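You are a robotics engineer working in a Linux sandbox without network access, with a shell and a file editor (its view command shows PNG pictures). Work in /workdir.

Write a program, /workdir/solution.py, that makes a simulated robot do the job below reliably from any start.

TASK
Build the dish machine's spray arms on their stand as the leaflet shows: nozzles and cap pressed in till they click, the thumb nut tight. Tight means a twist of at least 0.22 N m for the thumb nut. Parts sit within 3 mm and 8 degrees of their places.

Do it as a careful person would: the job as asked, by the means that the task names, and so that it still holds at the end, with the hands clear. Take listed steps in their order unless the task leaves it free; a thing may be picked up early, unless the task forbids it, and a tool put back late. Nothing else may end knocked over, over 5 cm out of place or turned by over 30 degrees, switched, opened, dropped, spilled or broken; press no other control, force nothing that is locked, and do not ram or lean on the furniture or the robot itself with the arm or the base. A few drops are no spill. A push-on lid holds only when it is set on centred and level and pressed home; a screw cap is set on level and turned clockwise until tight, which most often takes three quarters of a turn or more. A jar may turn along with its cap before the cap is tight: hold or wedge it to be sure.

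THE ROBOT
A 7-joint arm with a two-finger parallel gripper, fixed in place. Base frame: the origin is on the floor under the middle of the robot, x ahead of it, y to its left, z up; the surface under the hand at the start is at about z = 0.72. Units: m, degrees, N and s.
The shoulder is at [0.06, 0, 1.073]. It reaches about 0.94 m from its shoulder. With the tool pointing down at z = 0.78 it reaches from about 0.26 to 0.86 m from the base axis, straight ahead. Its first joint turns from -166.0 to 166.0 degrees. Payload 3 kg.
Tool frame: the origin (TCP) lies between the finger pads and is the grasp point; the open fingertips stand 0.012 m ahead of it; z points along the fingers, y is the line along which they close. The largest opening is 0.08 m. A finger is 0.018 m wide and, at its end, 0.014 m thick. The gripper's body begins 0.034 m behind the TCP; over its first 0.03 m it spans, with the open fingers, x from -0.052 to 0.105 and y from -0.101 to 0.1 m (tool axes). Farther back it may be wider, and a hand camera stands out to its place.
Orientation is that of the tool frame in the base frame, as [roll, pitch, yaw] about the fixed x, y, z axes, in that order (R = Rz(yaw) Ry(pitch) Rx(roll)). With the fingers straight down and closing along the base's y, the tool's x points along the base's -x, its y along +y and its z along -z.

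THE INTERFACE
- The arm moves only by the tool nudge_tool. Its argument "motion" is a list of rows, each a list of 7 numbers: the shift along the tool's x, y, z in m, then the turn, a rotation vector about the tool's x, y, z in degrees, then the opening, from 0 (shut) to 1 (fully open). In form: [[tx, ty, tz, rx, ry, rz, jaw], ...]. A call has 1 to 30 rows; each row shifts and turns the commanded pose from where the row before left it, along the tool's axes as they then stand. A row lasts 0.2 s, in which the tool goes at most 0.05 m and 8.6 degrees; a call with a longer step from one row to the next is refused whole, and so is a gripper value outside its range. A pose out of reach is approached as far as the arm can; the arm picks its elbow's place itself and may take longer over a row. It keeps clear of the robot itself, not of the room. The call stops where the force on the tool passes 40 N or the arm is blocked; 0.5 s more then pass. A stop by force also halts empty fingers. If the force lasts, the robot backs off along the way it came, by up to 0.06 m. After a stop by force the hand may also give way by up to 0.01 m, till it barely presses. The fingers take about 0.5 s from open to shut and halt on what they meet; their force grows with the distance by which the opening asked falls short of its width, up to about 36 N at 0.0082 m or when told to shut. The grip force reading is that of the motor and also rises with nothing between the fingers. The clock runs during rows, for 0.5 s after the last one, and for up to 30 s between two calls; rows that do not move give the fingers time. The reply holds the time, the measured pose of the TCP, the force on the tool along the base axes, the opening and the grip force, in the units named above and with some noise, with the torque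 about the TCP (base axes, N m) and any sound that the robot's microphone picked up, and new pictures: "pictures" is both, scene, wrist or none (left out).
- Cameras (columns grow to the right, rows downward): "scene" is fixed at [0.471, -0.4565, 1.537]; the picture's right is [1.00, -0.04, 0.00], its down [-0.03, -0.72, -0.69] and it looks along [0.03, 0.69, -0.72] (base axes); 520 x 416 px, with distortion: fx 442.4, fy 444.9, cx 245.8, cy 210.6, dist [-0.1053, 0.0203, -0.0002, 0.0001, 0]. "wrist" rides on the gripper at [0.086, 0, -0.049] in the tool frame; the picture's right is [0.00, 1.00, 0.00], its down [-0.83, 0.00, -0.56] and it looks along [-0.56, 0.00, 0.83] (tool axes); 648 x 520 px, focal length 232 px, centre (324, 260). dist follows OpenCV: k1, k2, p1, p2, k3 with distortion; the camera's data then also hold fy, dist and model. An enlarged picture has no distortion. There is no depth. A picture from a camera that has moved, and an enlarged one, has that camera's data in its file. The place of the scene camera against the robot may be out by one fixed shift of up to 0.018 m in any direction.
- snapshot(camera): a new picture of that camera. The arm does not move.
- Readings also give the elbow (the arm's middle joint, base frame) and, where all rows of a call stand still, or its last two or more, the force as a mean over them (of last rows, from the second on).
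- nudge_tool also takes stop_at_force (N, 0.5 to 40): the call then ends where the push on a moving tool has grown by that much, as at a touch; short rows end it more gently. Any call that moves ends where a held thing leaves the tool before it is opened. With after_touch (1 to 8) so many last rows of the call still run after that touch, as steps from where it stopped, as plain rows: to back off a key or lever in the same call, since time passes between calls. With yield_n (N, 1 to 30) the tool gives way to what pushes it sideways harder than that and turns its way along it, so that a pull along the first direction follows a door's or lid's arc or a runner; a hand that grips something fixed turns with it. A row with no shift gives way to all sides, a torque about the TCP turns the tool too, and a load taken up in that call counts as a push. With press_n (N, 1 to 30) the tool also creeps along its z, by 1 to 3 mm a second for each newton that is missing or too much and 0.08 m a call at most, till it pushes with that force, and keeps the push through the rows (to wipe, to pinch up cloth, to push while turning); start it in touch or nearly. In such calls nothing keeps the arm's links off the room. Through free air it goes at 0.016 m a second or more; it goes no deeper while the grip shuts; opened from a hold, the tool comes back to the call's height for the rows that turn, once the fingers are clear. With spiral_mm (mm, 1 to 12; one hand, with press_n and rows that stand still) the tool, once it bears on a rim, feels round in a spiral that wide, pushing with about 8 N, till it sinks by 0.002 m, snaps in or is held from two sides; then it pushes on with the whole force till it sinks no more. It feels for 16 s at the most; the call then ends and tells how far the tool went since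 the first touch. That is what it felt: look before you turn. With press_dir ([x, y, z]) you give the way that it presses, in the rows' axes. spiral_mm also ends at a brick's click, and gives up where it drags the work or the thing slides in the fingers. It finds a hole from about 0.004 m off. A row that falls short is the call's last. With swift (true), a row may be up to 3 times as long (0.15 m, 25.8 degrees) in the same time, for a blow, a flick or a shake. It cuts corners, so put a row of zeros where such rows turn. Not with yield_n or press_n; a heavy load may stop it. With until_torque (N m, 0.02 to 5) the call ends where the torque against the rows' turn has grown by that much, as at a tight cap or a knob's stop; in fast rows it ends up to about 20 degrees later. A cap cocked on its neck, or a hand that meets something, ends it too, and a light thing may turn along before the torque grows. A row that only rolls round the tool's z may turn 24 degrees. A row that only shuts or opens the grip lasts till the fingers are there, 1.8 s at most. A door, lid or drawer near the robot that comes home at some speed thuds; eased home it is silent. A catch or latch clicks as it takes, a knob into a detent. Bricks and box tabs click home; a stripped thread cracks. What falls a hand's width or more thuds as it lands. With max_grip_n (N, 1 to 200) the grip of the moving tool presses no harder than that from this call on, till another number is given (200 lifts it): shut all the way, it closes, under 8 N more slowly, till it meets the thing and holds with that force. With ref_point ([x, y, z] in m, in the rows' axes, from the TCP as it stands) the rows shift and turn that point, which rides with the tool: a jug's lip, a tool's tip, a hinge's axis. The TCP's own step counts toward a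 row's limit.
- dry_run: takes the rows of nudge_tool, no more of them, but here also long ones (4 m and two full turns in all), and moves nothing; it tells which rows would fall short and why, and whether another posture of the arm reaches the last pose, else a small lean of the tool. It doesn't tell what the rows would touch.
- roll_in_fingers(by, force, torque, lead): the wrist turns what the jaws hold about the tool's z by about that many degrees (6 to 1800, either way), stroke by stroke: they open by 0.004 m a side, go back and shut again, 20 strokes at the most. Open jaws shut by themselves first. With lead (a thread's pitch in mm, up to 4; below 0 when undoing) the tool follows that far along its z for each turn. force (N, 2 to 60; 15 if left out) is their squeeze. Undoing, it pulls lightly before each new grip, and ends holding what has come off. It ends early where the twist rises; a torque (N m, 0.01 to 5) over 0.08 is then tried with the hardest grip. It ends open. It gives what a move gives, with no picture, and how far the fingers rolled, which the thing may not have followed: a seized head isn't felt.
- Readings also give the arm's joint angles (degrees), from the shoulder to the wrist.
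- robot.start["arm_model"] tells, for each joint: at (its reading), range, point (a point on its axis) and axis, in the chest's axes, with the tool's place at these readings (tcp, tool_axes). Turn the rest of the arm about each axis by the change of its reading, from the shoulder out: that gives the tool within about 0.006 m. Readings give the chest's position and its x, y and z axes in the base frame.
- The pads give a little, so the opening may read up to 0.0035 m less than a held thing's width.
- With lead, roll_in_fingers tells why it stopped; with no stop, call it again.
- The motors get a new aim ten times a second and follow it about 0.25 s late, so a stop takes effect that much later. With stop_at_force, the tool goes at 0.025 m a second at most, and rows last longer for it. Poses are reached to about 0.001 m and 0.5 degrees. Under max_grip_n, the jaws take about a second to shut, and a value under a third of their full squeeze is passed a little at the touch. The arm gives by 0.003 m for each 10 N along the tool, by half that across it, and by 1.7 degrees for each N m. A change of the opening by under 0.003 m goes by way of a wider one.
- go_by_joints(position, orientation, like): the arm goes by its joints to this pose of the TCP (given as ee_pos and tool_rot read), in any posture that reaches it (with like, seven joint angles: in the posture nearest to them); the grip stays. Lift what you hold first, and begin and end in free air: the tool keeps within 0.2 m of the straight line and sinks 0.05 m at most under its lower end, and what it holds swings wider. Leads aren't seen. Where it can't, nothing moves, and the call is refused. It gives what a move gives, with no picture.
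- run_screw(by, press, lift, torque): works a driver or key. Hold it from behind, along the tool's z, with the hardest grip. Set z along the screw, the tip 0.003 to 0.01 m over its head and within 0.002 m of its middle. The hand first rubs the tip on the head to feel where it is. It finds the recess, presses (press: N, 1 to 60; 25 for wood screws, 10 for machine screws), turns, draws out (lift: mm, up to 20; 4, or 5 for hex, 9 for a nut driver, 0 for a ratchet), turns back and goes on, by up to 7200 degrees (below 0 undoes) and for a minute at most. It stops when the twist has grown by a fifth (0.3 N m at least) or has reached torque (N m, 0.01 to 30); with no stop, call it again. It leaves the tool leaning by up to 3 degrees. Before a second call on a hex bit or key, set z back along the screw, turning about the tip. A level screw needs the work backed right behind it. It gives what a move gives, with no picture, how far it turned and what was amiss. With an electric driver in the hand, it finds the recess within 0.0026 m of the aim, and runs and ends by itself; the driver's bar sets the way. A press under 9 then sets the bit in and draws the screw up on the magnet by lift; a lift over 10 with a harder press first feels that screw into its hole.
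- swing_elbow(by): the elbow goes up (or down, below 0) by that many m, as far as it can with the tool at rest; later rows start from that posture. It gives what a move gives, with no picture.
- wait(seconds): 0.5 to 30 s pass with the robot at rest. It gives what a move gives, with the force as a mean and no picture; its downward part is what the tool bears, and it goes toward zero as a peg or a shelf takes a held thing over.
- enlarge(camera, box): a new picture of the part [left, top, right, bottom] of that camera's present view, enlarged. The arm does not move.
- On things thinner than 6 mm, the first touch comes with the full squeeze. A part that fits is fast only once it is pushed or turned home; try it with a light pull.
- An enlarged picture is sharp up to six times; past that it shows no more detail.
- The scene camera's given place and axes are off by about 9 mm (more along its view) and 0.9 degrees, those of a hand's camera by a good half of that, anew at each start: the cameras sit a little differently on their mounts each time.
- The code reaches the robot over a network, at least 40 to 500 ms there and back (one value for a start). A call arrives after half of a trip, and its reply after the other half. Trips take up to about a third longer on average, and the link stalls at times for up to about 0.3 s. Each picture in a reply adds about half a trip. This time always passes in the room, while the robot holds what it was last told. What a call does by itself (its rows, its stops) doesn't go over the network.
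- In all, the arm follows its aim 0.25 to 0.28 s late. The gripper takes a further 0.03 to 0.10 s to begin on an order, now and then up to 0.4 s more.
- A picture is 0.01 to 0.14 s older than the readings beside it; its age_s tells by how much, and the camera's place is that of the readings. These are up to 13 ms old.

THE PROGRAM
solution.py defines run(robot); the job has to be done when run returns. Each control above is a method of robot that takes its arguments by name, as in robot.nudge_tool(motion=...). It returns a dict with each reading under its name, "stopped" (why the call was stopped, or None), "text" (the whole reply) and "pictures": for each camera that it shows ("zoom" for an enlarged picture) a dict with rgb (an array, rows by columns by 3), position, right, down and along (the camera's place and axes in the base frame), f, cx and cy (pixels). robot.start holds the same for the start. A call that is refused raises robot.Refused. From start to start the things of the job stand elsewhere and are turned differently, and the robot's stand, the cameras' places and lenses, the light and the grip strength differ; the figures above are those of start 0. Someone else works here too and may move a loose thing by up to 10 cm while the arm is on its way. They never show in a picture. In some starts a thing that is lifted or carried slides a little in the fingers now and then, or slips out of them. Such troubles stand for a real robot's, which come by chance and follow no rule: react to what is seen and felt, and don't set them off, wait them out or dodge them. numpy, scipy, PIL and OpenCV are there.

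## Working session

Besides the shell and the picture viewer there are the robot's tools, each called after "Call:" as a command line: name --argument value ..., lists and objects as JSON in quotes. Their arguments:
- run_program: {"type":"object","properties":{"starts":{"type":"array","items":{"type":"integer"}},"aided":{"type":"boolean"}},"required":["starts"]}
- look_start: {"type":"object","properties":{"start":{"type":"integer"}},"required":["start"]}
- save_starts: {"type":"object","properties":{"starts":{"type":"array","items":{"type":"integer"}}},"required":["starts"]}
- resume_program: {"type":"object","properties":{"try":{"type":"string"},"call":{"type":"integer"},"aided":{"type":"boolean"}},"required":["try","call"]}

Start 0 reads:
time_s: 0.0
ee_pos: [0.1178, 0.3841, 1.0606]
tool_rot: [-180.0, 0.0, 180.0]
ft_force: [0.7, 0.4, 0.6]
wrist_torque: [0.03, -0.04, 0.01]
width: 0.08
grasp_force: 0.1
joint angles: [78.0, -27.5, 3.3, 147.9, 1.8, 59.5, 80.0]
elbow: [0.0396, -0.0723, 1.3922]
chest position: [-0.0001, -0.0, 1.073]
chest axes: [[1.0, 0.0, 0.0], [0.0, 1.0, 0.0], [0.0, 0.0, 1.0]]
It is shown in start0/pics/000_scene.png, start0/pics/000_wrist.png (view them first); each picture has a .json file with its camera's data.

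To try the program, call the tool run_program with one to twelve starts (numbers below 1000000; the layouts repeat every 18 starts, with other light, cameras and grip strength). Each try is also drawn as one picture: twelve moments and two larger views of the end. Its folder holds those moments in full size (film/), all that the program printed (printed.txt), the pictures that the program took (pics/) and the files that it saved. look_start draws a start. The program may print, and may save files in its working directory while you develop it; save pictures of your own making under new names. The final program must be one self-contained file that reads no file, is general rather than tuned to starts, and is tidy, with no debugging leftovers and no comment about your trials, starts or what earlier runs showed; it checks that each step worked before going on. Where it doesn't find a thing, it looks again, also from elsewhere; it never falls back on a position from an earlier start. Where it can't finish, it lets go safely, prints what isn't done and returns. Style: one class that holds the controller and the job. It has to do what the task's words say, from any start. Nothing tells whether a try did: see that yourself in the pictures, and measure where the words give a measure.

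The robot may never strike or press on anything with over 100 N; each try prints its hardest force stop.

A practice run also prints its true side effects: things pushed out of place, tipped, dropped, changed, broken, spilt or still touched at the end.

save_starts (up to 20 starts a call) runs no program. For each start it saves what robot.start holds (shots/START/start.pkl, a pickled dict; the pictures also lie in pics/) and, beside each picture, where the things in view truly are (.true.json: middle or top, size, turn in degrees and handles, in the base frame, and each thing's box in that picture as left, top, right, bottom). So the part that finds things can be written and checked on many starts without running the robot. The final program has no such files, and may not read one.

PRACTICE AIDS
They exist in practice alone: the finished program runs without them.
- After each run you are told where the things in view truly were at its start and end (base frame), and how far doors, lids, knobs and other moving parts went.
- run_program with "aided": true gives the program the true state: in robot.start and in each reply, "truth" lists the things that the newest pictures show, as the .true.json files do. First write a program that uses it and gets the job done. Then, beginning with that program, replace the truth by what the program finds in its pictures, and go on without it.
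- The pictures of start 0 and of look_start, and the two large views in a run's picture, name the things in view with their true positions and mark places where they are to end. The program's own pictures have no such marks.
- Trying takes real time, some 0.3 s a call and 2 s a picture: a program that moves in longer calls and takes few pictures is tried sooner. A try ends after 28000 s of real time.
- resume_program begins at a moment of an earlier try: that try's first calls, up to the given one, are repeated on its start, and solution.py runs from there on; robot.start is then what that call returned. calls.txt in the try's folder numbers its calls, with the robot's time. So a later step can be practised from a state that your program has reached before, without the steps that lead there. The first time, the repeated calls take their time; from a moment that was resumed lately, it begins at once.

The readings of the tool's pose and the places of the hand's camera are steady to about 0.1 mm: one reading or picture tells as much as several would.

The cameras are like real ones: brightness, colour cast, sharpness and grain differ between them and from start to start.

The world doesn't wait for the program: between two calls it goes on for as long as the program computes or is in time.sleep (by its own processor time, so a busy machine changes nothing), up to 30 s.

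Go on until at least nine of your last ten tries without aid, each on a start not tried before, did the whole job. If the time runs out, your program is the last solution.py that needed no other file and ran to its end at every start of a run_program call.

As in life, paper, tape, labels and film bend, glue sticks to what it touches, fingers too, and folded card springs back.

```bash
cd /workdir; ls -laR . | head -50; cat start0/pics/*.json
```

```text
.:
total 16
drwxr-xr-x  4 agent agent 4096 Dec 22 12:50 .
drwxr-xr-x 22 root  root  4096 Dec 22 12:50 ..
drwxr-xr-x  2 agent agent 4096 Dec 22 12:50 pics
drwxr-xr-x  3 agent agent 4096 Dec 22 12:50 start0

./pics:
total 8
drwxr-xr-x 2 agent agent 4096 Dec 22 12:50 .
drwxr-xr-x 4 agent agent 4096 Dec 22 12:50 ..

./start0:
total 12
drwxr-xr-x 3 agent agent 4096 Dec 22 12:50 .
drwxr-xr-x 4 agent agent 4096 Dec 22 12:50 ..
drwxr-xr-x 2 agent agent 4096 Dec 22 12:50 pics

./start0/pics:
total 852
drwxr-xr-x 2 agent agent   4096 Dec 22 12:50 .
drwxr-xr-x 3 agent agent   4096 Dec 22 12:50 ..
-rw-r--r-- 1 agent agent    276 Jan  1  1970 000_scene.json
-rw-r--r-- 1 agent agent 365472 Jan  1  1970 000_scene.png
-rw-r--r-- 1 agent agent    194 Jan  1  1970 000_wrist.json
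-rw-r--r-- 1 agent agent 484051 Jan  1  1970 000_wrist.png
{"position": [0.471, -0.4565, 1.537], "right": [0.9992, -0.0397, 0.0], "down": [-0.0286, -0.7211, -0.6922], "along": [0.0275, 0.6917, -0.7217], "f": 442.4, "cx": 245.8, "cy": 210.6, "fy": 444.9, "dist": [-0.1053, 0.0203, -0.0002, 0.0001, 0], "model": "radial", "age_s": 0.026}{"position": [0.0312, 0.3844, 1.1097], "right": [-0.0, 1.0, -0.0015], "down": [0.8272, 0.0009, 0.5619], "along": [0.5619, -0.0013, -0.8272], "f": 232.1, "cx": 324.0, "cy": 260.0, "age_s": 0.023}
```

View /workdir/start0/pics/000_scene.png

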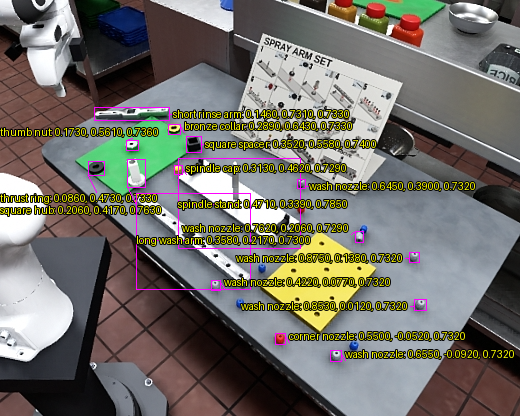

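View /workdir/start0/pics/000_wrist.png

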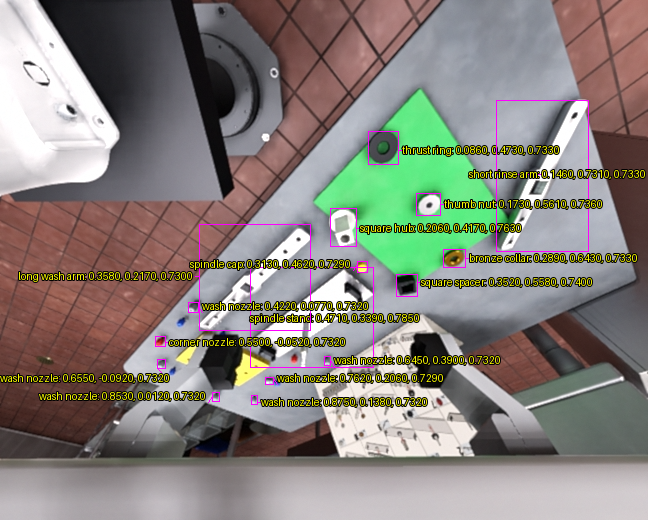

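Call:
save_starts --starts '[0,1,2,3,4,5,6,7,8,9,10,11,12,13,14,15,16,17]'

```text
shots/0: start.pkl, pics/000_scene.true.json, pics/000_wrist.true.json
shots/1: start.pkl, pics/000_scene.true.json, pics/000_wrist.true.json
shots/2: start.pkl, pics/000_scene.true.json, pics/000_wrist.true.json
shots/3: start.pkl, pics/000_scene.true.json, pics/000_wrist.true.json
shots/4: start.pkl, pics/000_scene.true.json, pics/000_wrist.true.json
shots/5: start.pkl, pics/000_scene.true.json, pics/000_wrist.true.json
shots/6: start.pkl, pics/000_scene.true.json, pics/000_wrist.true.json
shots/7: start.pkl, pics/000_scene.true.json, pics/000_wrist.true.json
shots/8: start.pkl, pics/000_scene.true.json, pics/000_wrist.true.json
shots/9: start.pkl, pics/000_scene.true.json, pics/000_wrist.true.json
shots/10: start.pkl, pics/000_scene.true.json, pics/000_wrist.true.json
shots/11: start.pkl, pics/000_scene.true.json, pics/000_wrist.true.json
shots/12: start.pkl, pics/000_scene.true.json, pics/000_wrist.true.json
shots/13: start.pkl, pics/000_scene.true.json, pics/000_wrist.true.json
shots/14: start.pkl, pics/000_scene.true.json, pics/000_wrist.true.json
shots/15: start.pkl, pics/000_scene.true.json, pics/000_wrist.true.json
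shots/16: start.pkl, pics/000_scene.true.json, pics/000_wrist.true.json
shots/17: start.pkl, pics/000_scene.true.json, pics/000_wrist.true.json
```

```bash
cd /workdir; ls -R shots | head -40; nproc; free -g; python3 -c "import cv2, numpy, scipy; print(cv2.__version__, numpy.__version__, scipy.__version__)"; python3 --version; pip list 2>/dev/null
```

```text
shots:
0
1
10
11
12
13
14
15
16
17
2
3
4
5
6
7
8
9

shots/0:
pics
start.pkl

shots/0/pics:
000_scene.json
000_scene.png
000_scene.true.json
000_wrist.json
000_wrist.png
000_wrist.true.json

shots/1:
pics
start.pkl

shots/1/pics:
000_scene.json
000_scene.png
000_scene.true.json
2
               total        used        free      shared  buff/cache   available
Mem:               3           0           3           0           0           3
Swap:              0           0           0
4.12.0 2.3.5 1.16.1
Python 3.13.15
```

```bash
cd /workdir; cat shots/0/pics/000_scene.true.json; echo; python3 -c "
import pickle
d=pickle.load(open('shots/0/start.pkl','rb'))
for k,v in d.items():
    if k=='pictures':
        for c,p in v.items(): print(c,{a:(b if a!='rgb' else b.shape) for a,b in p.items()})
    else: print(k,v)
"
```

```text
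{"time_s": 0.0, "things": [{"name": "spindle stand", "centre": [0.471, 0.339, 0.785], "size": [0.34, 0.1, 0.131], "yaw": -45.0, "tilt": 0, "foot_top_z": [0.72, 0.851], "box": [178, 158, 300, 248]}, {"name": "thrust ring", "centre": [0.086, 0.473, 0.733], "size": [0.044, 0.044, 0.01], "yaw": 105.0, "tilt": 0, "foot_top_z": [0.728, 0.738], "box": [88, 161, 104, 175]}, {"name": "square hub", "centre": [0.206, 0.417, 0.763], "size": [0.046, 0.046, 0.069], "yaw": 20.0, "tilt": 0, "foot_top_z": [0.728, 0.797], "box": [127, 159, 145, 187]}, {"name": "long wash arm", "centre": [0.358, 0.217, 0.73], "size": [0.376, 0.044, 0.02], "yaw": -45.0, "tilt": 0, "foot_top_z": [0.72, 0.74], "box": [136, 193, 250, 289]}, {"name": "square spacer", "centre": [0.352, 0.558, 0.74], "size": [0.036, 0.036, 0.024], "yaw": -166.0, "tilt": 0, "foot_top_z": [0.728, 0.752], "box": [186, 136, 201, 152]}, {"name": "short rinse arm", "centre": [0.146, 0.731, 0.733], "size": [0.236, 0.044, 0.016], "yaw": 179.0, "tilt": 3, "foot_top_z": [0.72, 0.747], "box": [94, 107, 169, 120]}, {"name": "bronze collar", "centre": [0.289, 0.643, 0.733], "size": [0.038, 0.038, 0.01], "yaw": 163.0, "tilt": 0, "foot_top_z": [0.728, 0.738], "box": [168, 124, 180, 134]}, {"name": "thumb nut", "centre": [0.173, 0.561, 0.736], "size": [0.036, 0.036, 0.016], "yaw": 119.0, "tilt": 0, "foot_top_z": [0.728, 0.744], "box": [126, 140, 138, 150]}, {"name": "spindle cap", "centre": [0.313, 0.462, 0.729], "size": [0.019, 0.019, 0.017], "yaw": -22.0, "tilt": 0, "foot_top_z": [0.72, 0.737], "box": [174, 165, 182, 174]}, {"name": "wash nozzle", "centre": [0.645, 0.39, 0.732], "size": [0.019, 0.019, 0.024], "yaw": -150.0, "tilt": 0, "foot_top_z": [0.72, 0.744], "box": [297, 179, 305, 188]}, {"name": "wash nozzle", "centre": [0.422, 0.077, 0.732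], "size": [0.019, 0.019, 0.024], "yaw": -136.0, "tilt": 0, "foot_top_z": [0.72, 0.744], "box": [211, 280, 220, 290]}, {"name": "wash nozzle", "centre": [0.655, -0.092, 0.732], "size": [0.019, 0.019, 0.024], "yaw": -144.0, "tilt": 0, "foot_top_z": [0.72, 0.744], "box": [330, 350, 341, 361]}, {"name": "wash nozzle", "centre": [0.762, 0.206, 0.729], "size": [0.019, 0.019, 0.024], "yaw": 168.0, "tilt": 90, "foot_top_z": [0.718, 0.741], "box": [355, 231, 363, 242]}, {"name": "wash nozzle", "centre": [0.875, 0.138, 0.732], "size": [0.019, 0.019, 0.024], "yaw": 112.0, "tilt": 0, "foot_top_z": [0.72, 0.744], "box": [409, 252, 419, 262]}, {"name": "wash nozzle", "centre": [0.853, 0.012, 0.732], "size": [0.019, 0.019, 0.024], "yaw": 40.0, "tilt": 0, "foot_top_z": [0.72, 0.744], "box": [414, 299, 426, 310]}, {"name": "corner nozzle", "centre": [0.55, -0.052, 0.732], "size": [0.019, 0.019, 0.024], "yaw": -140.0, "tilt": 0, "foot_top_z": [0.72, 0.744], "box": [275, 333, 285, 344]}]}
stopped None
text time_s: 0.0
ee_pos: [0.1178, 0.3841, 1.0606]
tool_rot: [-180.0, 0.0, 180.0]
ft_force: [0.7, 0.4, 0.6]
wrist_torque: [0.03, -0.04, 0.01]
width: 0.08
grasp_force: 0.1
joint angles: [78.0, -27.5, 3.3, 147.9, 1.8, 59.5, 80.0]
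elbow: [0.0396, -0.0723, 1.3922]
chest position: [-0.0001, -0.0, 1.073]
chest axes: [[1.0, 0.0, 0.0], [0.0, 1.0, 0.0], [0.0, 0.0, 1.0]]
time_s 0.0
ee_pos [0.1178, 0.3841, 1.0606]
tool_rot [-180.0, 0.0, 180.0]
ft_force [0.7, 0.4, 0.6]
wrist_torque [0.03, -0.04, 0.01]
width 0.08
grasp_force 0.1
joint angles [78.0, -27.5, 3.3, 147.9, 1.8, 59.5, 80.0]
elbow [0.0396, -0.0723, 1.3922]
chest position [-0.0001, -0.0, 1.073]
chest axes [[1.0, 0.0, 0.0], [0.0, 1.0, 0.0], [0.0, 0.0, 1.0]]
scene {'position': array([ 0.471 , -0.4565,  1.537 ]), 'right': array([ 0.9992, -0.0397,  0.    ]), 'down': array([-0.0286, -0.7211, -0.6922]), 'along': array([ 0.0275,  0.6917, -0.7217]), 'f': 442.4, 'cx': 245.8, 'cy': 210.6, 'fy': 444.9, 'dist': array([-1.053e-01,  2.030e-02, -2.000e-04,  1.000e-04,  0.000e+00]), 'model': 'radial', 'age_s': 0.026, 'rgb': (416, 520, 3)}
wrist {'position': array([0.0312, 0.3844, 1.1097]), 'right': array([-0.    ,  1.    , -0.0015]), 'down': array([0.8272, 0.0009, 0.5619]), 'along': array([ 0.5619, -0.0013, -0.8272]), 'f': 232.1, 'cx': 324.0, 'cy': 260.0, 'age_s': 0.023, 'rgb': (520, 648, 3)}
arm_model {'at': [77.96, -27.48, 3.31, 147.94, 1.77, 59.51, 79.98], 'range': [[-164.0, 164.0], [-99.0, 99.0], [-164.0, 164.0], [6.0, 174.0], [-164.0, 164.0], [-33.0, 179.0], [-209.0, 119.0]], 'point': [[0.06, 0.0, 0.0], [0.06, 0.0, 0.0], [0.0296, -0.1426, 0.2803], [0.0402, -0.0702, 0.3183], [0.1024, 0.2974, 0.1946], [0.1024, 0.2974, 0.1946], [0.1177, 0.384, 0.0876]], 'axis': [[0.0, 0.0, 1.0], [-0.978, 0.2086, 0.0], [-0.0963, -0.4513, 0.8872], [-0.9871, 0.1582, -0.0266], [0.1497, 0.8487, -0.5073], [-0.9848, 0.1737, 0.0], [0.0, 0.0001, -1.0]], 'slides': [False, False, False, False, False, False, False], 'tcp': [0.1177, 0.384, -0.0124], 'tool_axes': [[-1.0, -0.0003, 0.0], [-0.0003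, 1.0, 0.0001], [0.0, 0.0001, -1.0]]}
```

```bash
cd /workdir; mkdir -p tmp; python3 -c "
import cv2,numpy as np
for name,rng in (('a',range(0,9)),('b',range(9,18))):
    ims=[cv2.imread(f'shots/{i}/pics/000_scene.png') for i in rng]
    cv2.imwrite(f'tmp/scene_{name}.png',np.vstack([np.hstack(ims[j:j+3]) for j in (0,3,6)]))
"
```

```text
(no output)
```

View /workdir/tmp/scene_a.png

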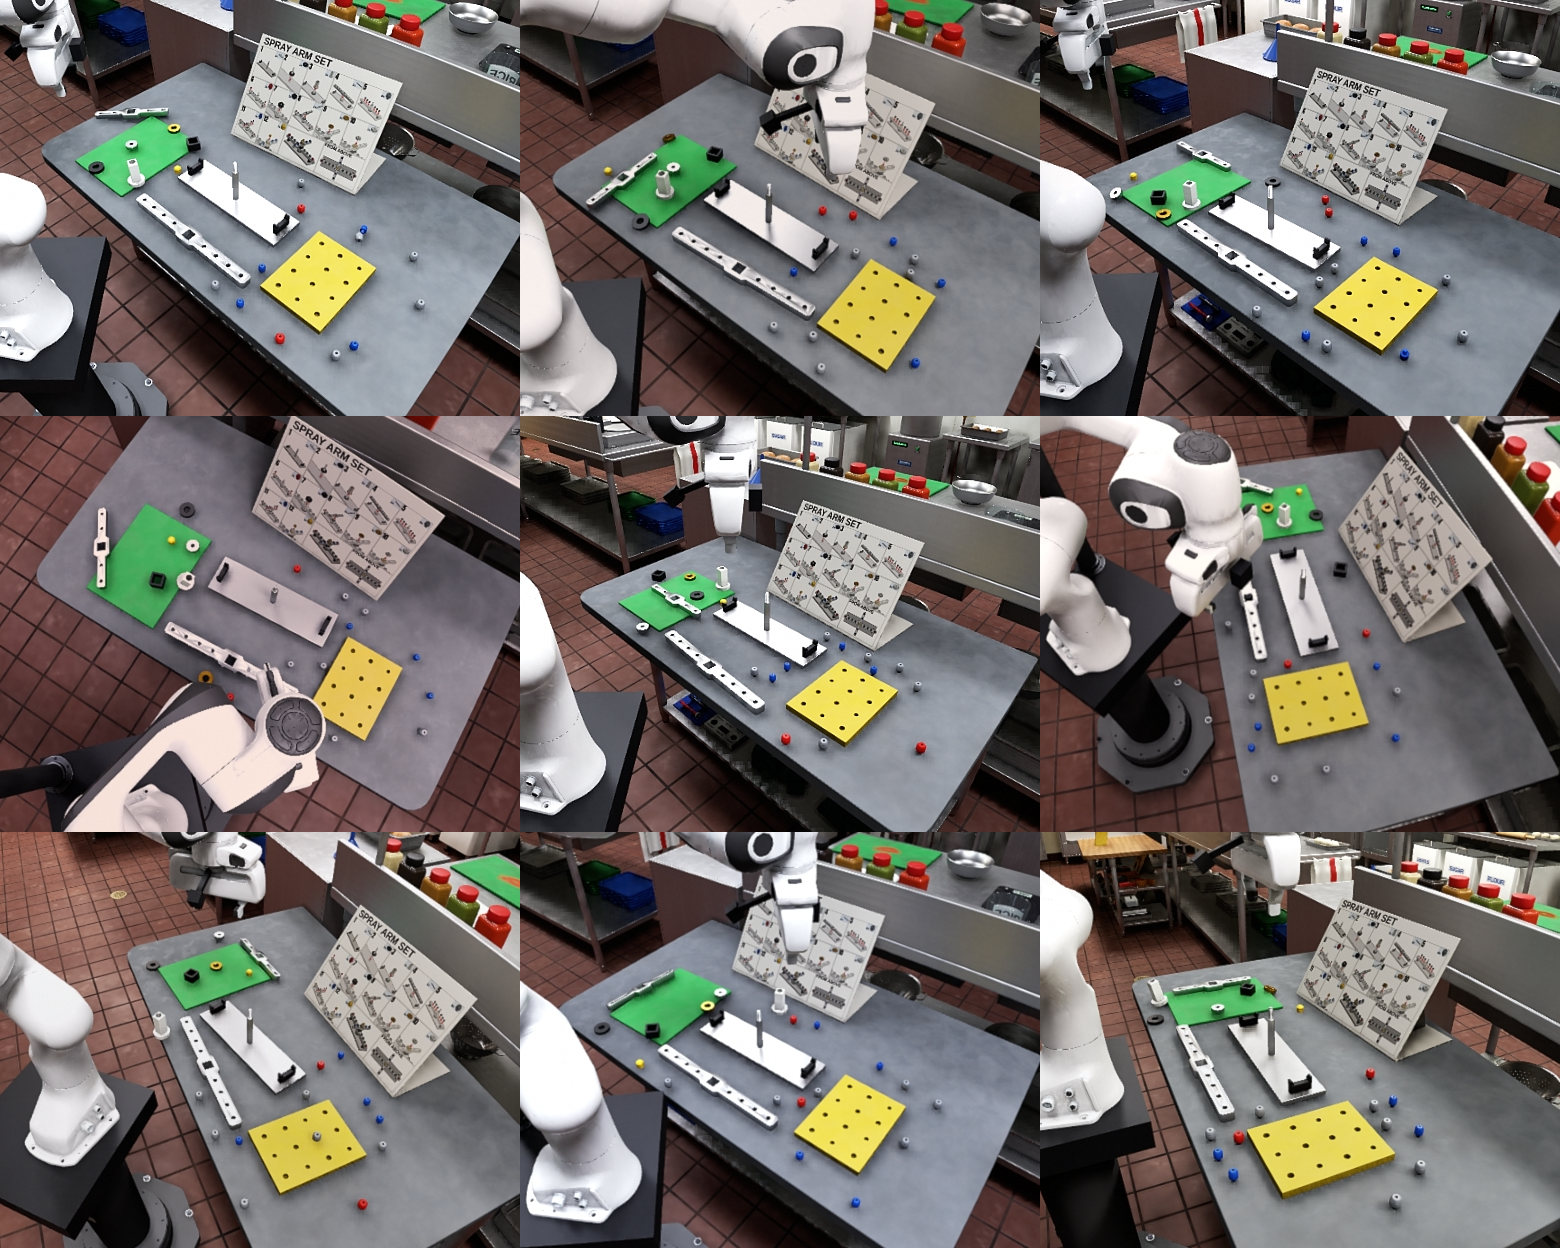

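View /workdir/tmp/scene_b.png

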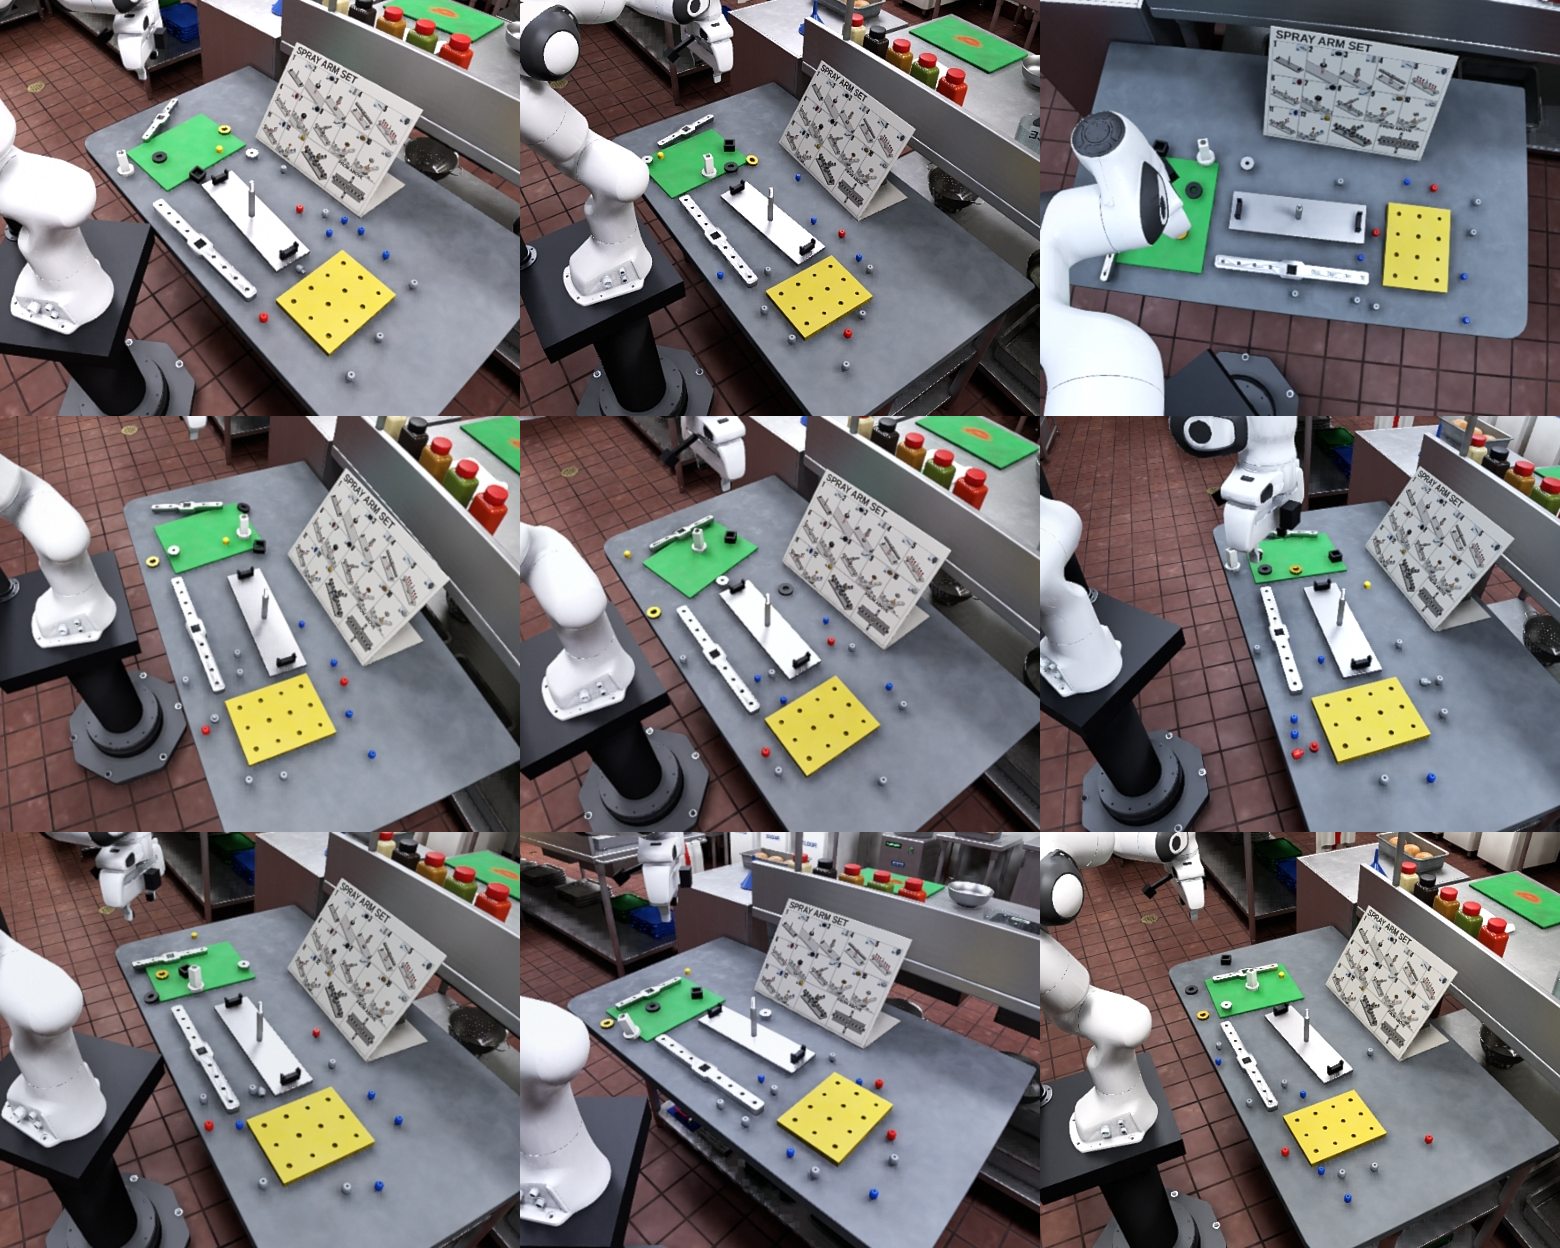

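```bash
cd /workdir; python3 -c "
import json,pickle
for i in range(18):
    d=pickle.load(open(f'shots/{i}/start.pkl','rb'))
    T={}
    for c in ('scene','wrist'):
        for t in json.load(open(f'shots/{i}/pics/000_{c}.true.json'))['things']:
            T[(t['name'],tuple(t['centre']))]=t
    print('==',i,d['ee_pos'],d['tool_rot'],d['chest position'],d['wrist']['f'],d['wrist']['rgb'].shape, len(T))
    print(' ; '.join('%s %s y%d t%d%s'%(t['name'].split()[0][:5]+t['name'].split()[-1][:3],' '.join('%d'%(1000*v) for v in t['centre']),t['yaw'],t['tilt'],' '.join(k for k in t if k not in ('name','centre','size','yaw','tilt','foot_top_z','box'))) for t in T.values()))
"
```

```text
Traceback (most recent call last):
  File "<string>", line 9, in <module>
    print('==',i,d['ee_pos'],d['tool_rot'],d['chest position'],d['wrist']['f'],d['wrist']['rgb'].shape, len(T))
                                                               ~^^^^^^^^^
KeyError: 'wrist'
```

```bash
cd /workdir; cat > solution.py <<'E'
def run(robot):
    r=robot.enlarge(camera='scene',box=[215,20,425,170])
    print(r['text'], {k:(v if k!='rgb' else v.shape) for k,v in r['pictures']['zoom'].items()})
    for box in ([220,30,310,100],[285,35,375,105],[335,45,425,115],[215,80,305,150],[270,85,360,155],[320,95,410,165]):
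        r=robot.enlarge(camera='scene',box=box)
    print([m for m in dir(robot) if not m.startswith('_')])
E
```

```text
(no output)
```

Call:
run_program --starts '[11]'

```text
start 11: the program ran to its end; ended at 4 s after 7 calls; force stops 0; side effects: none; picture: runs/002_start11/film.png
truly, at the start (base frame, m): spindle stand middle [0.533, 0.334, 0.785], turned -44.0 degrees; thrust ring middle [0.366, 0.554, 0.733], turned -51.0 degrees; square hub middle [0.447, 0.613, 0.759], turned -115.0 degrees; long wash arm middle [0.437, 0.24, 0.73], turned -45.0 degrees; square spacer middle [0.361, 0.701, 0.736], turned -51.0 degrees; short rinse arm middle [0.145, 0.576, 0.735], turned -141.0 degrees; bronze collar middle [0.276, 0.486, 0.733], turned 49.0 degrees; thumb nut middle [0.517, 0.527, 0.728], turned -55.0 degrees; spindle cap middle [0.293, 0.588, 0.736], turned 170.0 degrees; wash nozzle middle [0.542, 0.045, 0.732], turned 144.0 degrees; wash nozzle middle [0.516, 0.085, 0.732], turned -148.0 degrees; wash nozzle middle [0.92, 0.079, 0.732], turned 34.0 degrees; wash nozzle middle [0.674, 0.339, 0.732], turned -94.0 degrees; wash nozzle middle [0.855, 0.03, 0.732], turned 1.0 degrees; wash nozzle middle [0.408, 0.19, 0.732], turned 172.0 degrees; corner nozzle middle [0.66, 0.182, 0.732], turned 124.0 degrees
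truly, at the end (base frame, m): spindle stand middle [0.533, 0.334, 0.785], turned -44.0 degrees; thrust ring middle [0.366, 0.554, 0.733], turned -51.0 degrees; square hub middle [0.447, 0.613, 0.759], turned -115.0 degrees; long wash arm middle [0.437, 0.24, 0.73], turned -45.0 degrees; square spacer middle [0.361, 0.701, 0.736], turned -51.0 degrees; short rinse arm middle [0.145, 0.576, 0.735], turned -141.0 degrees; bronze collar middle [0.276, 0.486, 0.733], turned 49.0 degrees; thumb nut middle [0.517, 0.527, 0.728], turned -55.0 degrees; spindle cap middle [0.293, 0.588, 0.736], turned 170.0 degrees; wash nozzle middle [0.542, 0.045, 0.732], turned 144.0 degrees; wash nozzle middle [0.516, 0.085, 0.732], turned -148.0 degrees; wash nozzle middle [0.92, 0.079, 0.732], turned 34.0 degrees; wash nozzle middle [0.674, 0.339, 0.732], turned -94.0 degrees; wash nozzle middle [0.855, 0.03, 0.732], turned 1.0 degrees; wash nozzle middle [0.408, 0.19, 0.732], turned 172.0 degrees; corner nozzle middle [0.66, 0.182, 0.732], turned 124.0 degrees
2.40 times; it has an f, cx and cy of its own {'position': array([0.3399, 0.1309, 1.8668]), 'right': array([ 0.7889, -0.6145,  0.    ]), 'down': array([-0.5952, -0.7641, -0.2488]), 'along': array([ 0.1529,  0.1962, -0.9686]), 'f': 1113.2, 'cx': 75.1, 'cy': 492.2, 'age_s': 0.048, 'rgb': (417, 520, 3)}
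['Refused', 'start']
```

```bash
cd /workdir; ls -R runs/002_start11; python3 -c "
import json,pickle
for i in range(18):
    d=pickle.load(open(f'shots/{i}/start.pkl','rb'))
    T={}
    for c in ('scene','wrist'):
        for t in json.load(open(f'shots/{i}/pics/000_{c}.true.json'))['things']:
            T[(t['name'],tuple(t['centre']))]=t
    w=d['pictures']['wrist']
    print('==',i,d['ee_pos'],d['tool_rot'],d['chest position'],w['f'],w['rgb'].shape, len(T))
    print('; '.join('%s %s y%d%s'%(t['name'].split()[0][:2]+t['name'].split()[-1][:3],' '.join('%d'%(1000*v) for v in t['centre']),t['yaw'],' T%d'%t['tilt'] if t['tilt'] else '') for t in T.values()))
"
```

```text
runs/002_start11:
calls.txt
film
film.png
pics
printed.txt
solution.py

runs/002_start11/film:
00_0s.png
01_0s.png
02_0s.png
03_0s.png
04_0s.png
05_0s.png
06_4s.png
07_4s.png
08_4s.png
09_4s.png
10_4s.png
11_4s.png

runs/002_start11/pics:
000_scene.json
000_scene.png
000_wrist.json
000_wrist.png
001_zoom.json
001_zoom.png
002_zoom.json
002_zoom.png
003_zoom.json
003_zoom.png
004_zoom.json
004_zoom.png
005_zoom.json
005_zoom.png
006_zoom.json
006_zoom.png
007_zoom.json
007_zoom.png
== 0 [0.1178, 0.3841, 1.0606] [-180.0, 0.0, 180.0] [-0.0001, -0.0, 1.073] 232.1 (520, 648, 3) 16
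spsta 471 339 785 y-45; thrin 86 473 733 y105; sqhub 206 417 763 y20; loarm 358 217 730 y-45; sqspa 352 558 740 y-166; sharm 146 731 733 y179 T3; brcol 289 643 733 y163; thnut 173 561 736 y119; spcap 313 462 729 y-22; wanoz 645 390 732 y-150; wanoz 422 77 732 y-136; wanoz 655 -92 732 y-144; wanoz 762 206 729 y168 T90; wanoz 875 138 732 y112; wanoz 853 12 732 y40; conoz 550 -52 732 y-140
== 1 [0.5241, 0.1912, 1.0716] [180.0, 0.0, -180.0] [0.0003, 0.0, 1.073] 232.1 (520, 648, 3) 16
spsta 452 358 785 y-46; thrin 147 389 730 y171 T13; sqhub 202 482 763 y160; loarm 372 222 730 y-41; sqspa 332 612 740 y152; sharm 91 538 736 y-131; brcol 203 709 730 y22 T18; thnut 221 566 736 y-76; spcap 44 585 729 y31; wanoz 432 74 732 y-158; wanoz 637 241 732 y7; wanoz 766 211 732 y9; wanoz 505 45 732 y159; wanoz 509 -23 732 y-133; wanoz 743 172 732 y-92; conoz 587 380 732 y127
== 2 [0.0342, 0.4474, 1.0943] [-180.0, 0.0, 180.0] [0.0001, 0.0002, 1.0729] 232.1 (520, 648, 3) 16
spsta 405 375 785 y-43; thrin 415 605 725 y102; sqhub 202 489 763 y-116; loarm 316 270 730 y-46; sqspa 113 515 740 y89; sharm 206 748 736 y-44; brcol 136 445 733 y-110; thnut -7 548 732 y-143 T27; spcap 16 649 729 y151; wanoz 756 19 732 y-95; wanoz 502 182 732 y-24; wanoz 372 103 732 y-57; wanoz 498 11 732 y-111; wanoz 772 174 732 y92; wanoz 539 223 732 y128; conoz 550 494 732 y-160
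== 3 [0.3719, 0.1482, 1.071] [-180.0, 0.0, 180.0] [-0.0001, -0.0001, 1.0729] 232.1 (520, 648, 3) 16
spsta 467 468 785 y-43; thrin 303 782 725 y90; sqhub 261 570 760 y140 T18; loarm 322 341 730 y-42; sqspa 184 594 740 y-116; sharm 54 727 734 y81 T5; brcol 250 313 725 y-73; thnut 296 666 736 y-11; spcap 243 699 736 y-127; wanoz 524 90 732 y76; wanoz 746 47 732 y24; wanoz 547 271 732 y135; wanoz 467 295 732 y33; wanoz 693 379 732 y137; wanoz 654 432 732 y142; conoz 299 252 732 y-115
== 4 [0.3791, 0.1936, 1.1251] [180.0, 0.0, 180.0] [0.0001, 0.0001, 1.0729] 232.1 (520, 648, 3) 16
spsta 449 464 785 y-45; thrin 238 654 733 y15; sqhub 315 712 763 y-51; loarm 305 310 730 y-49; sqspa 94 790 732 y156; sharm 175 622 736 y-46; brcol 202 776 733 y-142; thnut 104 486 728 y113; spcap 321 619 729 y-110; wanoz 610 429 732 y82; wanoz 795 227 732 y21; wanoz 701 337 732 y65; wanoz 551 66 732 y73; wanoz 772 296 732 y26; wanoz 414 290 732 y40; conoz 477 80 732 y156
== 5 [0.3891, 0.1312, 1.0555] [-180.0, 0.0, 180.0] [-0.0001, 0.0001, 1.0731] 232.1 (520, 648, 3) 16
spsta 402 399 785 y-44; thrin 276 698 733 y53; sqhub 209 618 763 y175; loarm 284 320 730 y-46; sqspa 443 543 732 y23; sharm -9 697 733 y5 T4; brcol 131 643 733 y-101; spcap 176 761 736 y-91; wanoz 288 222 732 y143; wanoz 452 89 732 y-154; wanoz 596 -38 732 y167; wanoz 678 38 732 y144; wanoz 420 143 732 y165; wanoz 731 283 732 y111; conoz 598 390 732 y-67; conoz 476 209 732 y84
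== 6 [0.4108, -0.2039, 1.1058] [180.0, 0.0, -180.0] [-0.0, 0.0002, 1.073] 232.1 (520, 648, 3) 16
spsta 398 -285 785 y-122; thrin 606 126 725 y149; sqhub 353 -45 755 y163; loarm 282 -217 730 y-135; sqspa 588 -23 740 y166; sharm 758 -181 733 y49 T12; brcol 666 -70 733 y-147; thnut 831 -9 728 y-174; spcap 670 -180 736 y-151; wanoz 180 -525 739 y161; wanoz -16 -430 732 y-73; wanoz 212 -667 732 y41; wanoz 191 -235 732 y-44; wanoz 108 -313 732 y-42; wanoz 287 -471 732 y51; conoz 388 -481 732 y-146
== 7 [0.449, 0.2235, 1.1032] [-180.0, 0.0, 180.0] [-0.0, 0.0, 1.073] 232.1 (520, 648, 3) 16
spsta 402 345 785 y-45; thrin -28 479 725 y52; sqhub 473 502 755 y-21; loarm 279 233 730 y-46; sqspa 121 434 740 y1; sharm 70 637 735 y38 T14; brcol 269 527 733 y63; thnut 308 577 736 y145; spcap 95 326 729 y67; wanoz 172 246 732 y20; wanoz 423 164 732 y-110; wanoz 784 105 732 y-171; wanoz 730 172 732 y-146; wanoz 676 17 732 y-116; wanoz 520 175 732 y121; conoz 503 438 732 y21
== 8 [0.3923, -0.1243, 1.1145] [-180.0, 0.0, -180.0] [-0.0, -0.0, 1.073] 232.1 (520, 648, 3) 16
spsta 458 5 785 y-90; thrin 250 298 725 y-173; sqhub 275 399 758 y-71 T11; loarm 301 26 730 y-90; sqspa 527 347 740 y46; sharm 445 424 736 y-1; brcol 593 339 732 y-64 T22; thnut 412 266 736 y-88; spcap 622 197 729 y-27; wanoz 558 -304 732 y87; wanoz 547 -419 732 y143; wanoz 359 -175 732 y116; wanoz 469 -460 732 y-147; wanoz 256 -199 732 y-136; wanoz 567 -249 732 y-52; conoz 299 -227 732 y104
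== 9 [0.1445, 0.4568, 1.0417] [-180.0, 0.0, 180.0] [-0.0, -0.0, 1.0729] 232.1 (520, 648, 3) 16
spsta 408 274 785 y-50; thrin 119 474 733 y74; sqhub 32 421 755 y-67; loarm 295 169 730 y-43; sqspa 245 408 737 y-119 T14; sharm 78 658 732 y-101 T4; brcol 290 617 733 y93; thnut 385 514 728 y111; spcap 289 522 736 y30; wanoz 535 124 729 y47 T90; wanoz 787 103 732 y-156; wanoz 636 -117 732 y-75; wanoz 480 454 732 y-128; wanoz 698 -31 732 y-1; wanoz 593 299 732 y-114; conoz 461 -7 732 y10
== 10 [0.42, 0.157, 1.1117] [180.0, 0.0, -180.0] [-0.0, 0.0, 1.0731] 232.1 (520, 648, 3) 16
spsta 469 -67 785 y-84; thrin 497 190 733 y3; sqhub 428 206 763 y81; loarm 308 -40 730 y-90; sqspa 547 281 740 y-32; sharm 475 445 728 y-168; brcol 571 184 730 y-43 T17; thnut 292 360 736 y171; spcap 340 362 736 y56; wanoz 580 -356 732 y-70; wanoz 470 -452 732 y-120; wanoz 284 -309 732 y147; wanoz 359 -216 732 y-115; wanoz 291 -411 732 y-176; wanoz 350 -533 732 y-103; conoz 408 -472 732 y-155
== 11 [0.2984, 0.4688, 1.0595] [-180.0, 0.0, 180.0] [-0.0002, 0.0001, 1.073] 232.1 (520, 648, 3) 16
spsta 533 334 785 y-44; thrin 366 554 733 y-51; sqhub 447 613 759 y-115 T15; loarm 437 240 730 y-45; sqspa 361 701 736 y-51 T15; sharm 145 576 735 y-141 T18; brcol 276 486 733 y49; thnut 517 527 728 y-55; spcap 293 588 736 y170; wanoz 542 45 732 y144; wanoz 516 85 732 y-148; wanoz 920 79 732 y34; wanoz 674 339 732 y-94; wanoz 855 30 732 y1; wanoz 408 190 732 y172; conoz 660 182 732 y124
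== 12 [0.42, 0.1597, 1.1173] [180.0, 0.0, -180.0] [-0.0003, -0.0, 1.0729] 232.1 (520, 648, 3) 16
spsta 496 -172 785 y-91; thrin 602 268 731 y-10 T16; sqhub 560 152 763 y79; loarm 314 -147 730 y-89; sqspa 581 74 737 y159 T14; sharm 428 336 733 y161 T5; brcol 265 137 725 y-4; thnut 334 145 736 y-74; spcap 495 135 736 y-63; wanoz 378 -572 732 y-3; wanoz 283 -396 732 y48 T180; wanoz 248 -282 732 y30; wanoz 390 -254 732 y5; wanoz 377 -307 732 y83; wanoz 306 -555 732 y-180; conoz 255 -417 732 y135
== 13 [0.4302, 0.0504, 1.1295] [180.0, 0.0, 180.0] [0.0002, 0.0002, 1.073] 232.1 (520, 648, 3) 16
spsta 478 -90 785 y-90; thrin 601 -4 725 y-131; sqhub 478 287 763 y133; loarm 313 -97 730 y-90; sqspa 579 265 740 y48; sharm 463 376 735 y-177 T13; brcol 246 125 725 y-168; thnut 463 119 728 y-27; spcap 277 390 729 y84; wanoz 274 -433 732 y7; wanoz 401 -223 732 y-153; wanoz 240 -65 732 y-156; wanoz 617 -273 732 y10; wanoz 443 -575 732 y-112; wanoz 607 -469 732 y148; conoz 585 -227 732 y2
== 14 [0.4395, 0.2066, 1.0868] [180.0, 0.0, 180.0] [0.0001, 0.0, 1.0731] 232.1 (520, 648, 3) 16
spsta 515 428 785 y-48; thrin 222 542 733 y132; sqhub 119 518 755 y-23; loarm 393 322 730 y-49; sqspa 385 703 740 y-133; sharm 170 751 734 y22 T6; brcol 305 586 733 y43; spcap 521 629 729 y107; wanoz 828 279 732 y-123; wanoz 769 350 729 y-69 T90; wanoz 761 72 732 y-102; wanoz 372 248 732 y-125; wanoz 796 365 732 y3; wanoz 676 434 732 y158; conoz 588 48 729 y-37 T90; conoz 611 75 732 y-81 T180
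== 15 [0.0688, 0.3717, 1.0347] [-180.0, 0.0, -180.0] [0.0001, 0.0001, 1.0729] 232.1 (520, 648, 3) 16
spsta 363 348 785 y-45; thrin 25 417 729 y132 T12; sqhub 124 500 763 y74; loarm 246 260 730 y-45; sqspa 71 550 740 y150; sharm -8 605 736 y41; brcol 7 518 733 y-52; thnut 219 637 736 y128; spcap -1 763 729 y135; wanoz 637 23 732 y174; wanoz 417 196 729 y27 T90; wanoz 549 327 732 y148; wanoz 398 191 732 y161; wanoz 488 -17 732 y-49; wanoz 306 131 732 y-53; conoz 344 70 732 y-43
== 16 [0.2277, 0.4241, 1.0941] [180.0, 0.0, 180.0] [0.0, -0.0001, 1.0729] 232.1 (520, 648, 3) 16
spsta 403 447 785 y-43; thrin 105 600 733 y-104; sqhub 63 470 759 y-91 T16; loarm 283 312 730 y-45; sqspa 231 666 740 y8; sharm 81 680 736 y45; brcol -16 528 725 y-14; thnut 438 556 728 y-150; spcap 181 833 729 y-158; wanoz 327 194 732 y145; wanoz 513 10 732 y-58; wanoz 382 142 732 y-142; wanoz 600 349 732 y144; wanoz 670 32 732 y86; wanoz 448 236 732 y-84; conoz 694 248 732 y21
== 17 [0.3553, 0.2806, 1.1247] [-180.0, 0.0, 180.0] [-0.0001, 0.0001, 1.0731] 232.1 (520, 648, 3) 16
spsta 601 67 785 y-84; thrin 368 474 725 y-77; sqhub 560 394 763 y-148; loarm 408 60 730 y-90; sqspa 535 587 732 y62; sharm 566 470 736 y-5; brcol 361 324 725 y109; thnut 442 323 736 y112; spcap 674 404 736 y81; wanoz 358 157 732 y-14; wanoz 470 -379 732 y-150; wanoz 469 -64 732 y160; wanoz 746 -58 732 y-134; wanoz 357 -87 732 y48; wanoz 547 -396 732 y98; conoz 711 -386 732 y-143
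```

```bash
cd /workdir; cat > solution.py <<'E'
def run(robot):
    for y in (25,68,108):
      for x in (215,265,315,365):
        r=robot.enlarge(camera='scene',box=[x,y,x+65,y+55])
E
```

```text
(no output)
```

Call:
run_program --starts '[11]'

```text
start 11: the program ran to its end; ended at 6 s after 12 calls; force stops 0; side effects: none; picture: runs/003_start11/film.png
truly, at the start (base frame, m): spindle stand middle [0.533, 0.334, 0.785], turned -44.0 degrees; thrust ring middle [0.366, 0.554, 0.733], turned -51.0 degrees; square hub middle [0.447, 0.613, 0.759], turned -115.0 degrees; long wash arm middle [0.437, 0.24, 0.73], turned -45.0 degrees; square spacer middle [0.361, 0.701, 0.736], turned -51.0 degrees; short rinse arm middle [0.145, 0.576, 0.735], turned -141.0 degrees; bronze collar middle [0.276, 0.486, 0.733], turned 49.0 degrees; thumb nut middle [0.517, 0.527, 0.728], turned -55.0 degrees; spindle cap middle [0.293, 0.588, 0.736], turned 170.0 degrees; wash nozzle middle [0.542, 0.045, 0.732], turned 144.0 degrees; wash nozzle middle [0.516, 0.085, 0.732], turned -148.0 degrees; wash nozzle middle [0.92, 0.079, 0.732], turned 34.0 degrees; wash nozzle middle [0.674, 0.339, 0.732], turned -94.0 degrees; wash nozzle middle [0.855, 0.03, 0.732], turned 1.0 degrees; wash nozzle middle [0.408, 0.19, 0.732], turned 172.0 degrees; corner nozzle middle [0.66, 0.182, 0.732], turned 124.0 degrees
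truly, at the end (base frame, m): spindle stand middle [0.533, 0.334, 0.785], turned -44.0 degrees; thrust ring middle [0.366, 0.554, 0.733], turned -51.0 degrees; square hub middle [0.447, 0.613, 0.759], turned -115.0 degrees; long wash arm middle [0.437, 0.24, 0.73], turned -45.0 degrees; square spacer middle [0.361, 0.701, 0.736], turned -51.0 degrees; short rinse arm middle [0.145, 0.576, 0.735], turned -141.0 degrees; bronze collar middle [0.276, 0.486, 0.733], turned 49.0 degrees; thumb nut middle [0.517, 0.527, 0.728], turned -55.0 degrees; spindle cap middle [0.293, 0.588, 0.736], turned 170.0 degrees; wash nozzle middle [0.542, 0.045, 0.732], turned 144.0 degrees; wash nozzle middle [0.516, 0.085, 0.732], turned -148.0 degrees; wash nozzle middle [0.92, 0.079, 0.732], turned 34.0 degrees; wash nozzle middle [0.674, 0.339, 0.732], turned -94.0 degrees; wash nozzle middle [0.855, 0.03, 0.732], turned 1.0 degrees; wash nozzle middle [0.408, 0.19, 0.732], turned 172.0 degrees; corner nozzle middle [0.66, 0.182, 0.732], turned 124.0 degrees
```

View /workdir/runs/002_start11/pics/001_zoom.png

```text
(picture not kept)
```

View /workdir/runs/002_start11/film.png

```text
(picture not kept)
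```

```bash
cd /workdir; python3 -c "
import cv2,numpy as np,json
# stitch in a common pinhole
F=3700
can=np.zeros((1300,1800,3),np.uint8)
for i in range(1,13):
    im=cv2.imread(f'runs/003_start11/pics/{i:03d}_zoom.png'); j=json.load(open(f'runs/003_start11/pics/{i:03d}_zoom.json'))
    s=F/j['f']
    if i==1: ox,oy=j['cx']*s,j['cy']*s; print(j)
    M=np.array([[s,0,ox-j['cx']*s],[0,s,oy-j['cy']*s]])
    w=cv2.warpAffine(im,M,(1800,1300)); m=cv2.erode(cv2.warpAffine(np.ones(im.shape[:2],np.uint8),M,(1800,1300)),np.ones((3,3)))>0
    can[m]=w[m]
cv2.imwrite('tmp/leaf.png',can)
"
```

```text
{'position': [0.3399, 0.1309, 1.8668], 'right': [0.7889, -0.6145, 0.0], 'down': [-0.5952, -0.7641, -0.2488], 'along': [0.1529, 0.1962, -0.9686], 'f': 3407.8, 'cx': 247.2, 'cy': 1379.5, 'age_s': 0.038}[ WARN:0@0.421] global loadsave.cpp:275 findDecoder imread_('runs/003_start11/pics/012_zoom.png'): can't open/read file: check file path/integrity
Traceback (most recent call last):
  File "<string>", line 7, in <module>
    im=cv2.imread(f'runs/003_start11/pics/{i:03d}_zoom.png'); j=json.load(open(f'runs/003_start11/pics/{i:03d}_zoom.json'))
                                                                          ~~~~^^^^^^^^^^^^^^^^^^^^^^^^^^^^^^^^^^^^^^^^^^^^
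FileNotFoundError: [Errno 2] No such file or directory: 'runs/003_start11/pics/012_zoom.json'
```

View /workdir/tmp/leaf.png

```text
The path /workdir/tmp/leaf.png does not exist. Please provide a valid path.
```

```bash
cd /workdir; ls runs/003_start11/pics; cat runs/003_start11/calls.txt; python3 -c "
import cv2,numpy as np,json,glob
F=3400
can=np.zeros((1100,1600,3),np.uint8)
for i,f in enumerate(sorted(glob.glob('runs/003_start11/pics/*zoom.png'))):
    im=cv2.imread(f); j=json.load(open(f[:-3]+'json'))
    s=F/j['f']
    if i==0: ox,oy=j['cx']*s,j['cy']*s; print(j)
    M=np.array([[s,0,ox-j['cx']*s],[0,s,oy-j['cy']*s]])
    w=cv2.warpAffine(im,M,(1600,1100)); m=cv2.erode(cv2.warpAffine(np.ones(im.shape[:2],np.uint8),M,(1600,1100)),np.ones((3,3)))>0
    can[m]=w[m]
cv2.imwrite('tmp/leaf.png',can)
"
```

```text
000_scene.json
000_scene.png
000_wrist.json
000_wrist.png
001_zoom.json
001_zoom.png
002_zoom.json
002_zoom.png
003_zoom.json
003_zoom.png
004_zoom.json
004_zoom.png
005_zoom.json
005_zoom.png
006_zoom.json
006_zoom.png
007_zoom.json
007_zoom.png
008_zoom.json
008_zoom.png
009_zoom.json
009_zoom.png
010_zoom.json
010_zoom.png
011_zoom.json
011_zoom.png
013_zoom.json
013_zoom.png
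1 0.2 s enlarge
2 0.7 s enlarge
3 1.2 s enlarge
4 1.6 s enlarge
5 2.2 s enlarge
6 2.7 s enlarge
7 3.2 s enlarge
8 3.7 s enlarge
9 4.2 s enlarge
10 4.7 s enlarge
11 5.2 s enlarge
12 5.7 s enlarge
{'position': [0.3399, 0.1309, 1.8668], 'right': [0.7889, -0.6145, 0.0], 'down': [-0.5952, -0.7641, -0.2488], 'along': [0.1529, 0.1962, -0.9686], 'f': 3407.8, 'cx': 247.2, 'cy': 1379.5, 'age_s': 0.038}
```

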